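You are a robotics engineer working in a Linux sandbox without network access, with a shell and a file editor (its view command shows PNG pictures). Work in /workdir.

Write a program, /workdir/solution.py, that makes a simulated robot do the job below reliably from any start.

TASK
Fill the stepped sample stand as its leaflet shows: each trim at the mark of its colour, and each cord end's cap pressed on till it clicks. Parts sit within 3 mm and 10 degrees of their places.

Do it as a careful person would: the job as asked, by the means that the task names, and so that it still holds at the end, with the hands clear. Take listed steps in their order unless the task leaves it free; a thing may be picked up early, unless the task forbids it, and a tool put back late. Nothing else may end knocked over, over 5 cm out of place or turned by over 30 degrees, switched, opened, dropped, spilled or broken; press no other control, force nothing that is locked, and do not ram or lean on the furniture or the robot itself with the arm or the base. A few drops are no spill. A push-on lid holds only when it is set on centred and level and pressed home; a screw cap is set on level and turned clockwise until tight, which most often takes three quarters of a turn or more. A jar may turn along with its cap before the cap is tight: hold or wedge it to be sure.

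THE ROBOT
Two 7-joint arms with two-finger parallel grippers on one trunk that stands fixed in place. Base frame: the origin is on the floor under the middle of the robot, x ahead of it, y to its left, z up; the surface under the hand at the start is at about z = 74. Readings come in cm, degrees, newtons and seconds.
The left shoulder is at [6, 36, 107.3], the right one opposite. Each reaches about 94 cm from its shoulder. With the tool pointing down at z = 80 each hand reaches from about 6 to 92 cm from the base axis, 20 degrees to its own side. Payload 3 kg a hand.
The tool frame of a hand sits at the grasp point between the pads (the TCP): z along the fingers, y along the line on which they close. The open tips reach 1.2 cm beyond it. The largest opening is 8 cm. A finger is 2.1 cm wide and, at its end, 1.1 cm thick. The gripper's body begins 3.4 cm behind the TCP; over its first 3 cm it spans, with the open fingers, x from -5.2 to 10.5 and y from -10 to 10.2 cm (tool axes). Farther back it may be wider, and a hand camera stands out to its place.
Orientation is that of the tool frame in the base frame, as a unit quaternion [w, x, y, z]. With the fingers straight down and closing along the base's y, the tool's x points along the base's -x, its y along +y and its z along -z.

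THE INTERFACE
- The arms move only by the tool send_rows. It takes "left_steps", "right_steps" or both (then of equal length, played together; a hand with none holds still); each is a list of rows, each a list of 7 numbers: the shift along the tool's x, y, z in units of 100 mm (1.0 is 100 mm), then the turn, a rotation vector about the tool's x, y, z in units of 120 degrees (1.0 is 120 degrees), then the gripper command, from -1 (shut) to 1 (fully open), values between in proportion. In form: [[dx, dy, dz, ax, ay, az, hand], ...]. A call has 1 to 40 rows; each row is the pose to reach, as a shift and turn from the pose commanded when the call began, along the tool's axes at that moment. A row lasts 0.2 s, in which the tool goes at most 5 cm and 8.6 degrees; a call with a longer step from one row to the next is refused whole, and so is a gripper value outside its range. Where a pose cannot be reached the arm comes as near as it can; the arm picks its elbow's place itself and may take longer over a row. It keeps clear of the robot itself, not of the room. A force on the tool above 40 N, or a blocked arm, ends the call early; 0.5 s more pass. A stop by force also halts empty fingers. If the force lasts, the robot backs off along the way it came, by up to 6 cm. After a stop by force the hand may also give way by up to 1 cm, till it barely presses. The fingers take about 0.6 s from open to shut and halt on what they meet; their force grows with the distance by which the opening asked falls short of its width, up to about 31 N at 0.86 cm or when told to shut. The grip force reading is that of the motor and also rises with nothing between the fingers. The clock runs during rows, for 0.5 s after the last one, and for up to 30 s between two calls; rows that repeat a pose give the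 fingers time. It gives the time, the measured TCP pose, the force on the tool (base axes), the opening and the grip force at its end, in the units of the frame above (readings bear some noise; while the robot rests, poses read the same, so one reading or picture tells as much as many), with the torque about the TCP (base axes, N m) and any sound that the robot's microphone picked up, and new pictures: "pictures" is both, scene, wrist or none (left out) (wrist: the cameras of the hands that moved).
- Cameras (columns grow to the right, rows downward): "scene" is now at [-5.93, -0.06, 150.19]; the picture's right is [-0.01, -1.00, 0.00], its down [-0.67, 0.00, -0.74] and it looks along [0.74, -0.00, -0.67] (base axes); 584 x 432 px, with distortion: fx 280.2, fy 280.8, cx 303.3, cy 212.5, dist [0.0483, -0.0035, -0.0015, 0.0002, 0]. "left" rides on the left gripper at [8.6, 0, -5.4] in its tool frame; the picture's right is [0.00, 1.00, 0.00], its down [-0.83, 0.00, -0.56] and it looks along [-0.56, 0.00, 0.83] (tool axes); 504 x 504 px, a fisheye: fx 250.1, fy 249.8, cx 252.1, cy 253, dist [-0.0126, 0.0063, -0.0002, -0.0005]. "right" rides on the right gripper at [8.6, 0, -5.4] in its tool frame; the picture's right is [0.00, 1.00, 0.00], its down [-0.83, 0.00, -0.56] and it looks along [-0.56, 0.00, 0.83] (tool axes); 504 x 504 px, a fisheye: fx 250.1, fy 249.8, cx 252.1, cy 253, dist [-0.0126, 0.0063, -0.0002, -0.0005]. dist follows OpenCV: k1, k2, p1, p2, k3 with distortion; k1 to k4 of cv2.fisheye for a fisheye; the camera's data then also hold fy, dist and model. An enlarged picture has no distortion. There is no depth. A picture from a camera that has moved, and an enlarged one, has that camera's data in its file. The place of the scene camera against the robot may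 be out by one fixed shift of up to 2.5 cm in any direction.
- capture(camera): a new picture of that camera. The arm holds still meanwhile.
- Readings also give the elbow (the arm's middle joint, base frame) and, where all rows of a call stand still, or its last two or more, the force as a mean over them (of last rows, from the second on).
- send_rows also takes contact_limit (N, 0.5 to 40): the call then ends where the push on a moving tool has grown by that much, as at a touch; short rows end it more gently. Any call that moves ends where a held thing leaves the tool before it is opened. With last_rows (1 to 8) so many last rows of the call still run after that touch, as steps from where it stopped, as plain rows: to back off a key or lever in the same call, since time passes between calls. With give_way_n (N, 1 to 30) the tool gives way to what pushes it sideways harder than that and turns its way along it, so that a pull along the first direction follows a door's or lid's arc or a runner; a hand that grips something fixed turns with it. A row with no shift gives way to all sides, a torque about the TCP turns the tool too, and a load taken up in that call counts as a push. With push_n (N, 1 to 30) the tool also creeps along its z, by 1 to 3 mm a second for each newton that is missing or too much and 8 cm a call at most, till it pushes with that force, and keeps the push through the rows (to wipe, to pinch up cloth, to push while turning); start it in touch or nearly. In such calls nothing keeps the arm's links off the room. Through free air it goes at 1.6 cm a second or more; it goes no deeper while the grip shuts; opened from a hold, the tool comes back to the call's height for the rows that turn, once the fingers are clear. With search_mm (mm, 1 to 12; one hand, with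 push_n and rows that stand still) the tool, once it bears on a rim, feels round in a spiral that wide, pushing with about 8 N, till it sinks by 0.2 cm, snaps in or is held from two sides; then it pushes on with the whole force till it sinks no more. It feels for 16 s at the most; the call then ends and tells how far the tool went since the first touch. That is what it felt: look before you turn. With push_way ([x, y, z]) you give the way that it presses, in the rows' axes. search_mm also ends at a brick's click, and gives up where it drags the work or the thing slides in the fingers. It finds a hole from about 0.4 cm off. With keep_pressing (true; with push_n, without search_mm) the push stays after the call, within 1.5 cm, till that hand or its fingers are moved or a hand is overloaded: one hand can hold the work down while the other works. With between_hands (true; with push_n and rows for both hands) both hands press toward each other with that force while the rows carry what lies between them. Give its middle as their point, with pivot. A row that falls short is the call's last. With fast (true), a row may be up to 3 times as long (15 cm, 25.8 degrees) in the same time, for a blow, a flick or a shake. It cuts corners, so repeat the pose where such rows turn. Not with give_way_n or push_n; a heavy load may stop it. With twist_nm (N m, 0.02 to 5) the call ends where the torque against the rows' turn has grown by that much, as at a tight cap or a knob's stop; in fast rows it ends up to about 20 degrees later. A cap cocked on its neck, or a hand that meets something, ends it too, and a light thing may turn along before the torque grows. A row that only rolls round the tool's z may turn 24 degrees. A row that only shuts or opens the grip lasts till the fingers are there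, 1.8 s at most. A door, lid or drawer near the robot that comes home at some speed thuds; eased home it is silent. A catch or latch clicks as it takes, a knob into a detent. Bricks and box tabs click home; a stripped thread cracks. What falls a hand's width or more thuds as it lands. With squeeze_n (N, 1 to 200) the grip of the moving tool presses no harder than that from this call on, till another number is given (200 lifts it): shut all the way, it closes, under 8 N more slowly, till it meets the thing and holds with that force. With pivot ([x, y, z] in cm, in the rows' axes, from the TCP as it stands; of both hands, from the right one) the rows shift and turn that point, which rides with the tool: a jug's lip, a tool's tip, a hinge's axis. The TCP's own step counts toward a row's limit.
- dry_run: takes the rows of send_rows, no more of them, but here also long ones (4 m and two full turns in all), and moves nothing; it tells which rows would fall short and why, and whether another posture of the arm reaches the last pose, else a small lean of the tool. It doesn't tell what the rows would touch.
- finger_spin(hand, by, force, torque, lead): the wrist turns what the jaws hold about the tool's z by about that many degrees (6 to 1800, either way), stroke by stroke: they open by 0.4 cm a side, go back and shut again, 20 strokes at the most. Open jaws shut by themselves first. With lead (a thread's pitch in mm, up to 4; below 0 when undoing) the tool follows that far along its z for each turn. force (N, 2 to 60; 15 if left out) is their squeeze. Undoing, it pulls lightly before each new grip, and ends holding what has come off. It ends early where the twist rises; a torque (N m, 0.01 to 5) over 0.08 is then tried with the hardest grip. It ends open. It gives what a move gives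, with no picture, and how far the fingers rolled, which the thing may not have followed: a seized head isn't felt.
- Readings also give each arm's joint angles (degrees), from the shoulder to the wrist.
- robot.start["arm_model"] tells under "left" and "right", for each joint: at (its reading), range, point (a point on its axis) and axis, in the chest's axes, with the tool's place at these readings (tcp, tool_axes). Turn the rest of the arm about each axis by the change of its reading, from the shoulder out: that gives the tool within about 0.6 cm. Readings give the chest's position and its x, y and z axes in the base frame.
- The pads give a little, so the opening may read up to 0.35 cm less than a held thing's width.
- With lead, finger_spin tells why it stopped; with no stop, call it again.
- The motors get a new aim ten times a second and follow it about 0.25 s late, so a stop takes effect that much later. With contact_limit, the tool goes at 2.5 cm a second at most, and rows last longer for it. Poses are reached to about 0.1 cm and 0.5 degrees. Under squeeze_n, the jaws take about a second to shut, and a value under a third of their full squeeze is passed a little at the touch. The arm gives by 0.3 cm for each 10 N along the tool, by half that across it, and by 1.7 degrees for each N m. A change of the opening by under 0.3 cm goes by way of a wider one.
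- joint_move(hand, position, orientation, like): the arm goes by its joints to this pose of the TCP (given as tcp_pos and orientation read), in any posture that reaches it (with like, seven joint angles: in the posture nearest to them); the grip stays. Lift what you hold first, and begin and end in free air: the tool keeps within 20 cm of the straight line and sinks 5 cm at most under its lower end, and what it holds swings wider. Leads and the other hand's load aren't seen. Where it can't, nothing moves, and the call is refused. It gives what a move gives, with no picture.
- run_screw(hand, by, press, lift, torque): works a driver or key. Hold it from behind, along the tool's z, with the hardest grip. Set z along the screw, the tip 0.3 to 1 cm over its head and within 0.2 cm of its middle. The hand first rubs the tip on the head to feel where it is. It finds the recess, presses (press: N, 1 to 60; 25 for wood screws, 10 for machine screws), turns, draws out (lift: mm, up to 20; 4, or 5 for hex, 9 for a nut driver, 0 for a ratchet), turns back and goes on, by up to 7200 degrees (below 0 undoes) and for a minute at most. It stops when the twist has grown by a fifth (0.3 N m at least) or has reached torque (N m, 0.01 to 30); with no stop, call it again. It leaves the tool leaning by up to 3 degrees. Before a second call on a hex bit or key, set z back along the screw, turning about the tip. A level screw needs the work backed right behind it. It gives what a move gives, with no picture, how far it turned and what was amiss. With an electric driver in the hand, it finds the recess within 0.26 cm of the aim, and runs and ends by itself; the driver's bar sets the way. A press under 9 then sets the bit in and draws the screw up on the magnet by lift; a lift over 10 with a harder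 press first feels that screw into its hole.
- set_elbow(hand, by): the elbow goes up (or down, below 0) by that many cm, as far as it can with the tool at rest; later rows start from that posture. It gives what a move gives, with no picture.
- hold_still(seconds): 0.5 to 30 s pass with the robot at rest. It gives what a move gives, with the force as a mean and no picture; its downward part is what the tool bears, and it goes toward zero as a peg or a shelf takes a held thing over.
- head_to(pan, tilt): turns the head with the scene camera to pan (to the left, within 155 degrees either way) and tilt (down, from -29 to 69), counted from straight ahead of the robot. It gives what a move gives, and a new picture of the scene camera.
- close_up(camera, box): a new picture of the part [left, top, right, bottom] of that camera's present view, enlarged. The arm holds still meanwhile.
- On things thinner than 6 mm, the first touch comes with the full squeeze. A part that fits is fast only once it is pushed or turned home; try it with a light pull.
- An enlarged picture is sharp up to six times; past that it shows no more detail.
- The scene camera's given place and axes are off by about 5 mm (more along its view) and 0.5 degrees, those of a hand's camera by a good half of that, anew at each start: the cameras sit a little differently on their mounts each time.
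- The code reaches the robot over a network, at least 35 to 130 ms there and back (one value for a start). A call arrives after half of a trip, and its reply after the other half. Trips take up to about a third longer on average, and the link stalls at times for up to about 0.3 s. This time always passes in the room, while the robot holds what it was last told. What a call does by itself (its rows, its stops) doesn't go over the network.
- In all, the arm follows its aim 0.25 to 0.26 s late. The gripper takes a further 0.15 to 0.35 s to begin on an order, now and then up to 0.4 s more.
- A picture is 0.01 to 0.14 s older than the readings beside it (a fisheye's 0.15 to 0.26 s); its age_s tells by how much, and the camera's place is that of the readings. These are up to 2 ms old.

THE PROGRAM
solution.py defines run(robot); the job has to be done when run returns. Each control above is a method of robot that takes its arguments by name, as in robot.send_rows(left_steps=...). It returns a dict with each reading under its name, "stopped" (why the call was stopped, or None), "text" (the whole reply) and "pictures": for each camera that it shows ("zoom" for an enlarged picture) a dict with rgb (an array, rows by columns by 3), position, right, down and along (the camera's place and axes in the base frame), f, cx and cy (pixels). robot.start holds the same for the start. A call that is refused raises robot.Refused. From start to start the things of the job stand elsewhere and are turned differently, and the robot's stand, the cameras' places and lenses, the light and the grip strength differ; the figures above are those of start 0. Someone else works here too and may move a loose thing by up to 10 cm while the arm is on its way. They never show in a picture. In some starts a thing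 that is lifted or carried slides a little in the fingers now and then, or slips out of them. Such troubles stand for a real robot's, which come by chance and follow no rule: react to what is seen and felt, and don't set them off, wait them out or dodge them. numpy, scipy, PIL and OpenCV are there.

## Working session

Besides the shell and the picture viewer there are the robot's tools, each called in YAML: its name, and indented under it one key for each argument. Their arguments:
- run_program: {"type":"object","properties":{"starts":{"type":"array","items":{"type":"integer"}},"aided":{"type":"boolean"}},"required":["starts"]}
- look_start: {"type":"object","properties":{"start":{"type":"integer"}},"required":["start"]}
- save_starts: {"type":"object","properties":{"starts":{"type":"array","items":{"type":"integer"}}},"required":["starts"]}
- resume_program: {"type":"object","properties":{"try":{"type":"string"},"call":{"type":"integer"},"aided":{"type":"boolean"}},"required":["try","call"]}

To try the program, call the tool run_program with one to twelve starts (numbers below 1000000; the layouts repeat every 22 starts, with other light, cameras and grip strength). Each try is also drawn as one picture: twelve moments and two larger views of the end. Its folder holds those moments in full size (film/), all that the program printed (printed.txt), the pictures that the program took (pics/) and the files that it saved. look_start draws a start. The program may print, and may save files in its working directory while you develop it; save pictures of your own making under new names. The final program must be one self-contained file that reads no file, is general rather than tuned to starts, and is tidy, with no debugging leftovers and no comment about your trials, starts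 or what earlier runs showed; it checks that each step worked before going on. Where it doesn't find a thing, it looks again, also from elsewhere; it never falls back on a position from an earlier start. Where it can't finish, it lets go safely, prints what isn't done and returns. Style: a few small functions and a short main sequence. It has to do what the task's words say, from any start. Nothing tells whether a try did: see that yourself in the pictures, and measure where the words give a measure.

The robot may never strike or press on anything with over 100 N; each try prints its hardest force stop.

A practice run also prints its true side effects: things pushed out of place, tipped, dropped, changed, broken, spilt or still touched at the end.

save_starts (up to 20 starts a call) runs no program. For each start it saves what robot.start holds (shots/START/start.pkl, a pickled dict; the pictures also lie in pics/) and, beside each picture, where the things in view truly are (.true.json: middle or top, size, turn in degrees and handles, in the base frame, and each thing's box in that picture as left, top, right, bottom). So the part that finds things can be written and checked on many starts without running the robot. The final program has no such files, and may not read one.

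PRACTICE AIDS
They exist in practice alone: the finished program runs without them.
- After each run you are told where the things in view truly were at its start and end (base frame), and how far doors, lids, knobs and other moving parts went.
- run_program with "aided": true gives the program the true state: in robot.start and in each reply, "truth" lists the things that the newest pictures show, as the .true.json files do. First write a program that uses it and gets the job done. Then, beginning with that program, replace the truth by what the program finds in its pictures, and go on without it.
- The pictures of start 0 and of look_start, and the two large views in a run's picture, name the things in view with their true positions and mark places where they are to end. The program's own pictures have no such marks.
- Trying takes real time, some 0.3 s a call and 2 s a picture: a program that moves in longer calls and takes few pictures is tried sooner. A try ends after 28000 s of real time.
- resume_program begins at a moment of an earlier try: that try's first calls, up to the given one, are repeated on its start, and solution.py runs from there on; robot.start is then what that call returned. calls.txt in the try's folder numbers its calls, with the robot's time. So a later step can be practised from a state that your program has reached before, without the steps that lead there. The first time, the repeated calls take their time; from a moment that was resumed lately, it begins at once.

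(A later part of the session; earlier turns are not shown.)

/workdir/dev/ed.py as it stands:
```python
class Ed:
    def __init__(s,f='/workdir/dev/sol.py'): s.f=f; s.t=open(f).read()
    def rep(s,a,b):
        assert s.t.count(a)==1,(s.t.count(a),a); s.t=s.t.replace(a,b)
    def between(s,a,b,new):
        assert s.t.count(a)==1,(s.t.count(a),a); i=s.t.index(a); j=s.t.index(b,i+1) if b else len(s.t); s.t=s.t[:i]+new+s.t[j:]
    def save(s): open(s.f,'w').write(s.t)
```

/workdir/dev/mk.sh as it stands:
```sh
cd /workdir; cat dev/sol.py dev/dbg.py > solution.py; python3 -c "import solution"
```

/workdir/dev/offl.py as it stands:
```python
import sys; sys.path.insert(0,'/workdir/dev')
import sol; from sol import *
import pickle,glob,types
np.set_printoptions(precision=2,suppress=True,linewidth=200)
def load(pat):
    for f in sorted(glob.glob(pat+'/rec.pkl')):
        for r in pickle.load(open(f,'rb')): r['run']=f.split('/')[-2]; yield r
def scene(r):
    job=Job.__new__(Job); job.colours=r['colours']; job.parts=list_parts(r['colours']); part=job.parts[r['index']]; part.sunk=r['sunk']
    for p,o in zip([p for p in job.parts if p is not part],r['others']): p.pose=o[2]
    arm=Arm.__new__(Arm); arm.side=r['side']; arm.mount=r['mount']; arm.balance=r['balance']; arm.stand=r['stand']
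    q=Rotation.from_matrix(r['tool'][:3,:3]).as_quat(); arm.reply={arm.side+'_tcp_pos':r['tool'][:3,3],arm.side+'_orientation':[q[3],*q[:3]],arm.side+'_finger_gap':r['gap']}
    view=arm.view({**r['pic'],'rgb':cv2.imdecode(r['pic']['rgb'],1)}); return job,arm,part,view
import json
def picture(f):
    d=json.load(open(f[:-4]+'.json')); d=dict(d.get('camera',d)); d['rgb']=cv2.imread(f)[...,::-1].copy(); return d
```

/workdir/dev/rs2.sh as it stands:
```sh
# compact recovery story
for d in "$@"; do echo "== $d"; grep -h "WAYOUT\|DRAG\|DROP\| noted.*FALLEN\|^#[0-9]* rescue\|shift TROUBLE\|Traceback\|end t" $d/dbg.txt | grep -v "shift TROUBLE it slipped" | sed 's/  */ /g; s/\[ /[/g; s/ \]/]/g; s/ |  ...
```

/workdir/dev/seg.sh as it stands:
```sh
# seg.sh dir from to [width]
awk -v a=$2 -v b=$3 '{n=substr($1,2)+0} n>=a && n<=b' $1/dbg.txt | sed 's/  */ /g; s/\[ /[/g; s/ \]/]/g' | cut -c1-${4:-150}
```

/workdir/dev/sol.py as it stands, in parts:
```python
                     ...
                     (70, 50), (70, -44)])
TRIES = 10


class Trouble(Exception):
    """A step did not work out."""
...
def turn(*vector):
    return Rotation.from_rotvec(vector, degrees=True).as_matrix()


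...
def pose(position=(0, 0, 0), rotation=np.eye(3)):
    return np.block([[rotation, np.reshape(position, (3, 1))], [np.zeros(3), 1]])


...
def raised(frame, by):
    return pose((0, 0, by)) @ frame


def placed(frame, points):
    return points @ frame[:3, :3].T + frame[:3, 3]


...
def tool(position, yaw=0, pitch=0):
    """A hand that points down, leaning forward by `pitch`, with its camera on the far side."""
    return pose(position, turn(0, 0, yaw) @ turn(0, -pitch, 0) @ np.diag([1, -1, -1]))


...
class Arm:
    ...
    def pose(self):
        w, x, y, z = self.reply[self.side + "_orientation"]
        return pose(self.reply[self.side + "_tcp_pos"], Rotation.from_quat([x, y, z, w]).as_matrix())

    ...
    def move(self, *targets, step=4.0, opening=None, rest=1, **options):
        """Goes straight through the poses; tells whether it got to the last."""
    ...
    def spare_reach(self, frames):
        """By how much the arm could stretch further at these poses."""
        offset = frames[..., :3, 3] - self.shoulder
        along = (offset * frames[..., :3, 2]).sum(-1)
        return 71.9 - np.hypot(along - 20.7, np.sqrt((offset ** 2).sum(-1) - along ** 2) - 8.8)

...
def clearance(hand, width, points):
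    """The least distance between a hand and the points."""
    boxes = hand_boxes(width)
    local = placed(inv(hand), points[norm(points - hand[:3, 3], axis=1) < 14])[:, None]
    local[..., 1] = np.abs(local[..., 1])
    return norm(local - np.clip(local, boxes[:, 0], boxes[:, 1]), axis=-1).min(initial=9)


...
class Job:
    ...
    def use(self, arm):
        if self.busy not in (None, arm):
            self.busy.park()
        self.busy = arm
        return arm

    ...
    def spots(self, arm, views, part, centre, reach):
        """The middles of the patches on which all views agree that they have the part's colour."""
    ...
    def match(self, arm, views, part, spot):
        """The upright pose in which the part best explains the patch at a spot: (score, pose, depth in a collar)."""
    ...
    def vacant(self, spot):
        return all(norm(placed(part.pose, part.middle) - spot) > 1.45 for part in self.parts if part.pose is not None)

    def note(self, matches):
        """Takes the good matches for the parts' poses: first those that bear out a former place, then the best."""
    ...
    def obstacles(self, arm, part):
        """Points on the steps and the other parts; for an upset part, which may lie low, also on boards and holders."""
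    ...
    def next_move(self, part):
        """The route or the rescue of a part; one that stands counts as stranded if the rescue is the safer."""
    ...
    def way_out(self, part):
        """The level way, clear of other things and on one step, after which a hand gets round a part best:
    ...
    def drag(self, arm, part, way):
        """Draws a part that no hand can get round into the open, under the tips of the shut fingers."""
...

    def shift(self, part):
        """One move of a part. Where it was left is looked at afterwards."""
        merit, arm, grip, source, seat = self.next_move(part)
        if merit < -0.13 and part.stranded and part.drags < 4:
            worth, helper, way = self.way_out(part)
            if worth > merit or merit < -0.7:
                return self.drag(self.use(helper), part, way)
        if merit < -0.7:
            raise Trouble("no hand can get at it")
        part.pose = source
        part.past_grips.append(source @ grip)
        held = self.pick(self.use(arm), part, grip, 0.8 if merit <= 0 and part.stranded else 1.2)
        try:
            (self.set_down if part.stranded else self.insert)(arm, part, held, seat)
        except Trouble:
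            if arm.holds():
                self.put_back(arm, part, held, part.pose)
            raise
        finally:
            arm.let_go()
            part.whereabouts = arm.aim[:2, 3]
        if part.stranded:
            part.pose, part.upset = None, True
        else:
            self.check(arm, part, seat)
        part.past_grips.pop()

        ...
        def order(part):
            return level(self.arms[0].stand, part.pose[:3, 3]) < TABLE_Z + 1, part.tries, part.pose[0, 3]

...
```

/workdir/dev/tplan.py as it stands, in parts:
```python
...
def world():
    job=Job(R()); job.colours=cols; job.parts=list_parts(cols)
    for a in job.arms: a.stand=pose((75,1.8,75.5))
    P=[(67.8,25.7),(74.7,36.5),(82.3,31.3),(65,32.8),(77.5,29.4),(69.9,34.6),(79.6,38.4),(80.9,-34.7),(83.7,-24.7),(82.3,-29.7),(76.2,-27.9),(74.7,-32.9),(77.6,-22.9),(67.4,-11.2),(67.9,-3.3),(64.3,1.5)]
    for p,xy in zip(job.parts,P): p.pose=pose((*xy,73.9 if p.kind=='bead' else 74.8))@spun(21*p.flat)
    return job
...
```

View /workdir/runs/034_start3/film.png

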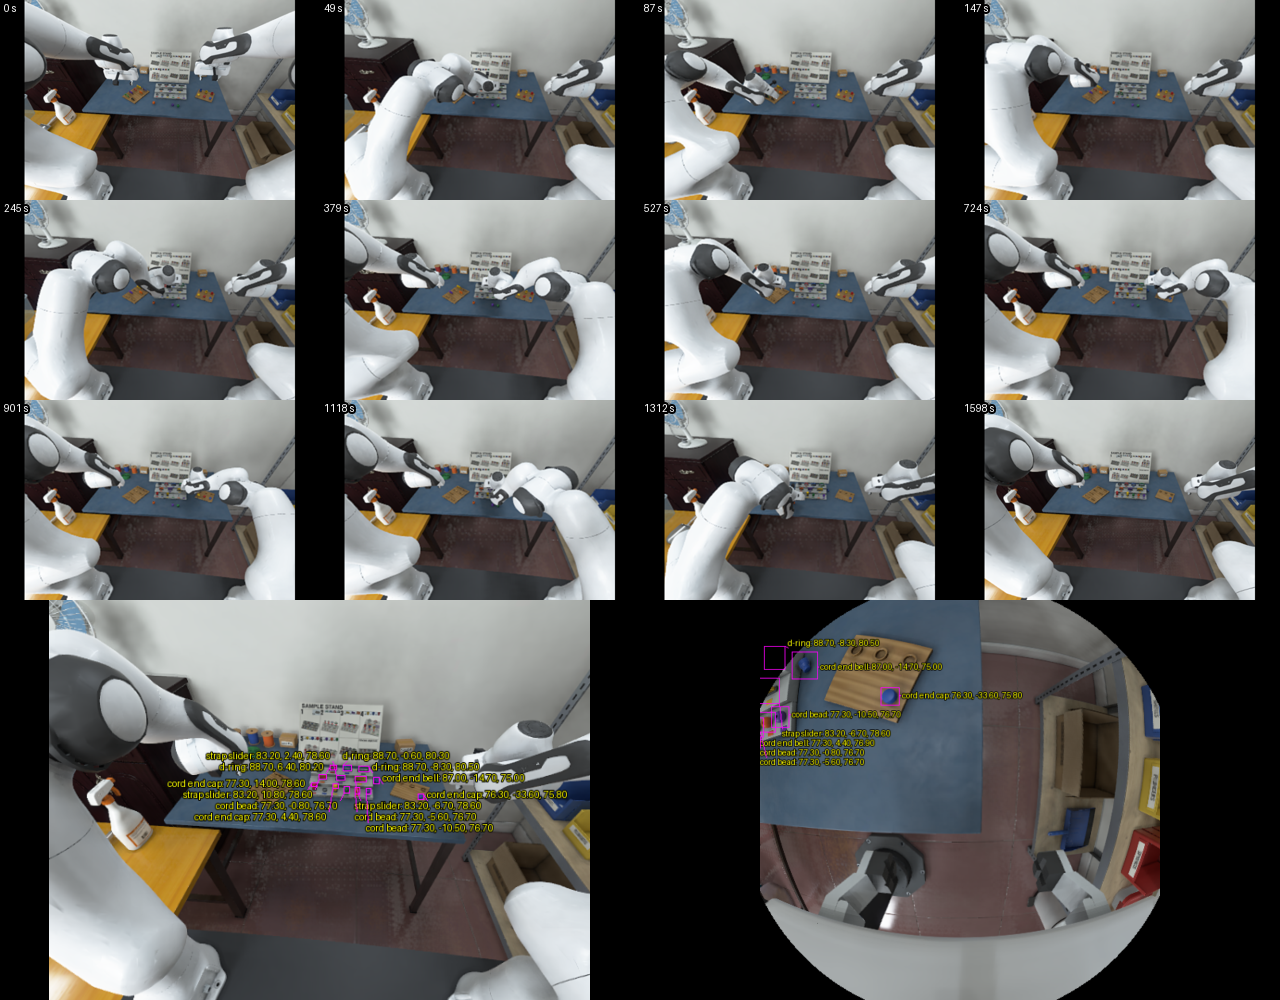

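```bash
cd /workdir && sh dev/seg.sh runs/034_start9 204 214 170; sed -n 67,72p runs/034_start9/calls.txt | cut -c1-400; ls runs/034_start9; grep -c "LOWER.*False" runs/034_*/dbg.txt runs/033_*/dbg.txt runs/032_*/dbg.txt | tr '\n' ' '
```

```text
#205 stand [-0.01 -0.02 0.01] -0.05 9
#206 held blue D-ring sc 0.90 d [-0.1 -0.06 0.] [-0. -0.3 0.5] at [80.03 2.33 79.23] gap 4.1
#208 guard True [-0.1 0.04 0.16]
#209 stop left row 16 (left hand): F limit [] [83.54 2.34 80.06] F [-1.7 0.1 0.3] gap 4.1
#210 stop left row 4 (left hand): F passed its limit at 40 N (the readings are from after the stop); cmd is now the measured one [] [83.5 2.4 79.46] F [0.3 -0.5 1.2] gap 
#210 pushed 11 [-0.04 0.06 -0.6] F [0.3 -0.5 1.2]
#210 LOWER blue D-ring True [-0.08 0.07 -0.12] F [0.3 -0.5 1.2] [] [2 76 39 56 -74 41 -121]
67 107.5 s send_rows
68 111.3 s send_rows
69 113.1 s send_rows
70 114.3 s send_rows
71 114.5 s dry_run
72 116.1 s send_rows
calls.txt
dbg.txt
film
film.png
ins.pkl
pics
printed.txt
rec.pkl
solution.py
tiles0.jpg
tiles1.jpg
tiles2.jpg
tiles3.jpg
runs/034_start16/dbg.txt:4 runs/034_start17/dbg.txt:1 runs/034_start2/dbg.txt:1 runs/034_start3/dbg.txt:2 runs/034_start8/dbg.txt:2 runs/034_start9/dbg.txt:3 runs/033_start16/dbg.txt:4 runs/033_start17/dbg.txt:2 runs/033_start18/dbg.txt:2 runs/033_start3/dbg.txt:0 runs/033_start4/dbg.txt:1 runs/033_start5/dbg.txt:4 runs/033_start6/dbg.txt:3 runs/033_start7/dbg.txt:3 runs/033_start8/dbg.txt:36 runs/033_start9/dbg.txt:3 runs/032_start10/dbg.txt:0 runs/032_start11/dbg.txt:0 runs/032_start12/dbg.txt:0 runs/032_start13/dbg.txt:0 runs/032_start14/dbg.txt:0 runs/032_start15/dbg.txt:1 
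```

```bash
cd /workdir/dev && cat > thand.py <<'E'
from tplan import *
def case(k,xy,z,az,tilt=90,done=()):
    job=world(); p=job.parts[k]
    for d in done: q=job.parts[d]; q.pose=job.arms[0].stand@q.home; q.done=True
    F=pose((*xy,0),turn(0,0,az)@turn(0,tilt,0))@pose(-p.middle); p.pose=raised(F,z-placed(F,p.shape)[...,2].min()); p.stranded=p.upset=True
    arm=job.arms[int(xy[1]<0)]
    body, points = placed(p.pose, p.shape).reshape(-1, 3), job.obstacles(arm, p)
    top = np.r_[body.mean(0)[:2], body[:, 2].max()]
    print(p,xy)
    for pitch in (15,30,42,50):
        print('  ',pitch,' | '.join('%d: %.1f %.1f'%(yaw,arm.spare_reach(h),clearance(h,-1,points)) for yaw in (-75,-50,-25,0,25,50,75) for h in [tool(top,yaw,pitch)@pose((1.05,0,-1.2))]))
case(8,(87.14,-14.73),73.9,28,80,done=range(8))
case(8,(87.14,-14.3),73.9,0,80,done=range(8))
case(1,(87.14,18.3),73.9,0,90,done=range(1))
case(13,(82,-14.3),73.9,0,90,done=range(13))
E
python3 thand.py
```

```text
blue bell (87.14, -14.73)
   15 -75: -3.7 0.0 | -50: -1.9 0.0 | -25: -0.6 0.0 | 0: 0.2 0.0 | 25: 0.3 0.0 | 50: -0.4 0.0 | 75: -1.7 0.0
   30 -75: -4.4 0.0 | -50: -0.5 0.0 | -25: 2.3 0.0 | 0: 3.7 0.0 | 25: 3.8 0.0 | 50: 2.7 0.0 | 75: 0.1 0.2
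   42 -75: -5.3 0.0 | -50: 0.2 0.0 | -25: 3.9 0.0 | 0: 5.4 0.0 | 25: 5.4 0.0 | 50: 4.3 0.2 | 75: 0.9 0.5
   50 -75: -6.0 0.0 | -50: 0.3 0.0 | -25: 4.5 0.0 | 0: 5.8 0.0 | 25: 5.8 0.0 | 50: 5.0 0.3 | 75: 1.2 0.7
blue bell (87.14, -14.3)
   15 -75: -3.9 0.0 | -50: -2.1 0.0 | -25: -0.7 0.0 | 0: 0.1 0.0 | 25: 0.2 0.0 | 50: -0.5 0.0 | 75: -1.7 0.0
   30 -75: -4.5 0.0 | -50: -0.6 0.0 | -25: 2.2 0.0 | 0: 3.6 0.0 | 25: 3.7 0.0 | 50: 2.6 0.0 | 75: 0.0 0.0
   42 -75: -5.4 0.0 | -50: -0.0 0.0 | -25: 3.7 0.0 | 0: 5.2 0.0 | 25: 5.3 0.0 | 50: 4.2 0.0 | 75: 0.9 0.1
   50 -75: -6.2 0.0 | -50: 0.1 0.0 | -25: 4.4 0.0 | 0: 5.7 0.0 | 25: 5.7 0.0 | 50: 4.9 0.0 | 75: 1.2 0.3
red D-ring (87.14, 18.3)
   15 -75: -1.6 0.0 | -50: -0.3 0.0 | -25: 0.4 0.0 | 0: 0.4 0.0 | 25: -0.3 0.0 | 50: -1.6 0.0 | 75: -3.3 0.0
   30 -75: -0.1 0.6 | -50: 2.5 0.0 | -25: 3.8 0.0 | 0: 3.8 0.0 | 25: 2.6 0.0 | 50: -0.0 0.0 | 75: -3.8 0.0
   42 -75: 0.6 1.0 | -50: 4.0 0.1 | -25: 5.3 0.0 | 0: 5.3 0.0 | 25: 4.1 0.0 | 50: 0.6 0.0 | 75: -4.6 0.0
   50 -75: 0.7 1.2 | -50: 4.7 0.0 | -25: 5.7 0.0 | 0: 5.7 0.0 | 25: 4.7 0.0 | 50: 0.8 0.0 | 75: -5.3 0.0
green bead (82, -14.3)
   15 -75: 0.8 0.0 | -50: 2.6 0.0 | -25: 4.0 0.0 | 0: 4.8 0.0 | 25: 4.9 0.0 | 50: 4.3 0.0 | 75: 3.1 0.0
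   30 -75: 0.0 0.0 | -50: 3.9 0.0 | -25: 6.8 0.0 | 0: 8.2 0.0 | 25: 8.4 0.0 | 50: 7.3 0.0 | 75: 4.8 0.0
   42 -75: -1.0 0.0 | -50: 4.4 0.0 | -25: 8.3 0.0 | 0: 9.8 0.0 | 25: 9.9 0.0 | 50: 8.9 0.0 | 75: 5.7 0.0
   50 -75: -1.8 0.0 | -50: 4.5 0.0 | -25: 8.9 0.0 | 0: 10.2 0.0 | 25: 10.2 0.0 | 50: 9.5 0.0 | 75: 6.0 0.2
```

```bash
cd /workdir/dev && python3 - <<'E'
from ed import Ed
e=Ed()
e.between('''        hand = max((tool(top''','''        part.pose, part.drags = None''','''        hands = [tool(top, yaw, pitch) @ pose((1.05, 0, -1.2)) for yaw in sorted(range(-75, 76, 15), key=abs)
                 for pitch in (15, 30, 42, 50)]
        hand = max(hands, key=lambda hand: min(arm.spare_reach(hand), clearance(hand, -1, points), 0.8))
''')
e.save()
E
cd /workdir; W=110 sh dev/rs2.sh runs/034_start16 runs/034_start8 runs/034_start2 runs/034_start9 | grep -v "end t"
```

```text
== runs/034_start16
#87 DROP green D-ring 1.00 [80.08 -6.68 81.51]
#123 rescue green D-ring -0.22 right span 5.0 pitch 59 to [10.8 -0. 3.2] up 1.0 0
#123 WAYOUT green D-ring -3.79 right from [77.57 -6.38 75.7] way [-2.5 -4.33 0.]
#137 !! the fingers did not get round it
#172 rescue green D-ring -0.52 right span 5.0 pitch 59 to [10.8 -0. 3.2] up 1.0 0
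#172 WAYOUT green D-ring -3.89 right from [77.55 -6.4 75.7] way [-2.5 -4.33 0.]
#186 !! the fingers did not get round it
#221 rescue green D-ring -0.82 right span 5.0 pitch 59 to [10.8 0. 3.2] up 1.0 0
#221 WAYOUT green D-ring -3.79 right from [77.57 -6.38 75.73] way [-2.5 -4.33 0.]
#228 DRAG green D-ring ended [75.69 -10.08]
#246 rescue green D-ring -0.22 right span 5.0 pitch 59 to [10.8 0. 3.2] up 1.0 -0
#246 WAYOUT green D-ring -3.87 right from [76.98 -7.41 75.73] way [-2.5 -4.33 0.]
#258 !! the fingers did not get round it
#293 rescue green D-ring -0.52 right span 5.0 pitch 59 to [10.8 -0. 3.2] up 1.0 -0
#293 WAYOUT green D-ring -3.81 right from [76.96 -7.4 75.74] way [-2.5 -4.33 0.]
#410 DROP blue D-ring 0.92 [79.95 3.04 82.8]
#552 DROP yellow slider 0.95 [79.25 -5.78 84.04]
#796 DROP orange bead 0.88 [72.49 -4.52 83.49]
#856 !! it is no longer where it was
== runs/034_start8
#64 DROP green D-ring 0.92 [79.15 -3.76 82.7]
#180 DROP red D-ring 0.80 [84.21 12.12 85.63]
#295 DROP purple slider 0.61 [77.73 14.38 82.84]
#371 rescue purple slider 0.77 left span 2.9 pitch 90 to [-7. 2. -1.35] up 0.0 180
#378 !! it is no longer where it was
#399 rescue purple slider 0.61 left span 3.9 pitch 86 to [-7. 2. -1.35] up 0.0 180
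#440 rescue purple slider 0.97 left span 4.2 pitch 90 to [-7. 2. -1.35] up 0.0 180
#478 rescue purple slider 0.34 left span 4.2 pitch 59 to [5.75 0. 1.6] up 1.0 -0
#750 DROP orange bead 0.87 [74.05 -2.58 83.51]
#770 rescue orange bead 0.30 right span 2.3 pitch 59 to [-0. -8. 0.] up 1.0 -0
== runs/034_start2
#65 DROP green D-ring 1.00 [80.14 -6.51 82.06]
#157 DROP black D-ring 0.61 [76.27 17.29 83.11]
#245 rescue black D-ring 0.92 left span 0.5 pitch 0 to [-7. -12. -1.6] up 1.0 -0
#381 DROP yellow slider 0.85 [79.34 -0.74 84.08]
#445 !! the fingers did not get round it
#648 DROP purple bead 0.81 [73.11 -7.16 82.02]
== runs/034_start9
#100 DROP green D-ring 0.16 [64.38 28.69 82.71]
#145 DROP red D-ring 1.00 [85.69 6.28 83.33]
#316 DROP purple slider 0.25 [70.47 26.72 82.75]
#444 DROP red bell 1.00 [74.32 14.02 80.54]
#513 rescue red bell 0.92 left span 2.2 pitch 59 to [5.75 -8. 1.6] up 1.0 0
#677 !! it is no longer where it was
```

```bash
cd /workdir/dev && python3 - <<'E'
from ed import Ed
e=Ed()
e.rep('''            if worth > merit or merit < -0.7:
''','''            if worth > (merit if merit > -0.7 else -2.5):
''')
e.save()
E
awk 'length>120{print FILENAME":"FNR": "length}' sol.py; awk 'length>120' sol.py; python3 -m pyflakes sol.py 2>&1 | head
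```

```text
sol.py:392: 122
sol.py:730: 123
sol.py:766: 124
sol.py:775: 123
sol.py:840: 125
sol.py:859: 122
        return not self.move(raised(self.aim, -clear), raised(self.aim, -most), step=(0.2, 0.08), rest=0, contact_limit=3)
        for part, score, frame, sunk in sorted(matches, key=lambda m: (norm(m[2][:2, 3] - m[0].whereabouts) > 0.5, -m[1])):
        self.note([(part, *self.match(arm, views, part, spot)) for part in spots if not part.upset for spot in spots[part]])
        """Searches the table for a part, outwards from where it was last; then again, harder and from other viewpoints."""
                if other.flat and other is not part and other.width >= part.width and self.vacant(placed(slot, part.middle)):
            seats = [site @ raised(frame, -placed(frame, part.shape)[..., 2].min()) for frame in frames for site in sites]
python3.13: No module named pyflakes
```

```bash
cd /workdir/dev && python3 - <<'E'
from ed import Ed
e=Ed()
e.rep('''        return not self.move(raised(self.aim, -clear), raised(self.aim, -most), step=(0.2, 0.08), rest=0, contact_limit=3)
''','''        path = raised(self.aim, -clear), raised(self.aim, -most)
        return not self.move(*path, step=(0.2, 0.08), rest=0, contact_limit=3)
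''')
e.rep('''        for part, score, frame, sunk in sorted(matches, key=lambda m: (norm(m[2][:2, 3] - m[0].whereabouts) > 0.5, -m[1])):
''','''        def order(match):
            part, score, frame, _ = match
            return norm(frame[:2, 3] - part.whereabouts) > 0.5, -score

        for part, score, frame, sunk in sorted(matches, key=order):
''')
e.rep('''        self.note([(part, *self.match(arm, views, part, spot)) for part in spots if not part.upset for spot in spots[part]])
''','''        self.note([(part, *self.match(arm, views, part, spot))
                   for part in spots if not part.upset for spot in spots[part]])
''')
e.rep('''"""Searches the table for a part, outwards from where it was last; then again, harder and from other viewpoints."""''','''"""Searches the table for a part, outwards from where it was last; then again, harder and from elsewhere."""''')
e.rep('''                if other.flat and other is not part and other.width >= part.width and self.vacant(placed(slot, part.middle)):
''','''                fits = other.flat and other is not part and other.width >= part.width
                if fits and self.vacant(placed(slot, part.middle)):
''')
e.rep('''            seats = [site @ raised(frame, -placed(frame, part.shape)[..., 2].min()) for frame in frames for site in sites]
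''','''            resting = [raised(frame, -placed(frame, part.shape)[..., 2].min()) for frame in frames]
            seats = [site @ frame for frame in resting for site in sites]
''')
e.rep('''TRIES = 10
''','''TRIES, DRAGS = 10, 4  # for each part
TIGHT, HOPELESS, PINNED = -0.13, -0.7, -2.5  # merits of a grip, or of a way out
''')
e.between('''    def shift(self, part):''','''        part.pose = source''','''    def clear_out(self, part, merit):
        """Drags a stranded part if that promises a grip of more merit than it has; tells whether it did."""
        worth, arm, way = self.way_out(part)
        if worth <= (merit if merit > HOPELESS else PINNED):
            return False
        self.drag(self.use(arm), part, way)
        return True

    def shift(self, part):
        """One move of a part. Where it was left is looked at afterwards."""
        merit, arm, grip, source, seat = self.next_move(part)
        if merit < TIGHT and part.stranded and part.drags < DRAGS and self.clear_out(part, merit):
            return
        if merit < HOPELESS:
            raise Trouble("no hand can get at it")
''')
e.save()
E
awk 'length>120' sol.py; python3 - <<'E'
import ast,re
src=open('/workdir/dev/sol.py').read(); t=ast.parse(src)
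names=[n.name for n in ast.walk(t) if isinstance(n,ast.FunctionDef)]
print([n for n in names if len(re.findall(r'\b'+n+r'\b',src))<2])
print(sorted(((n.end_lineno-n.lineno+1,n.name) for n in ast.walk(t) if isinstance(n,ast.FunctionDef)),reverse=True)[:8], len(names))
E
cd /workdir; sh dev/mk.sh
```

```text
['run', '__str__']
[(26, 'pick'), (26, 'calibrate'), (24, 'shift'), (21, 'way_out'), (21, 'rescue_stages'), (20, 'fill'), (18, 'fit'), (17, 'see_stand')] 132
```

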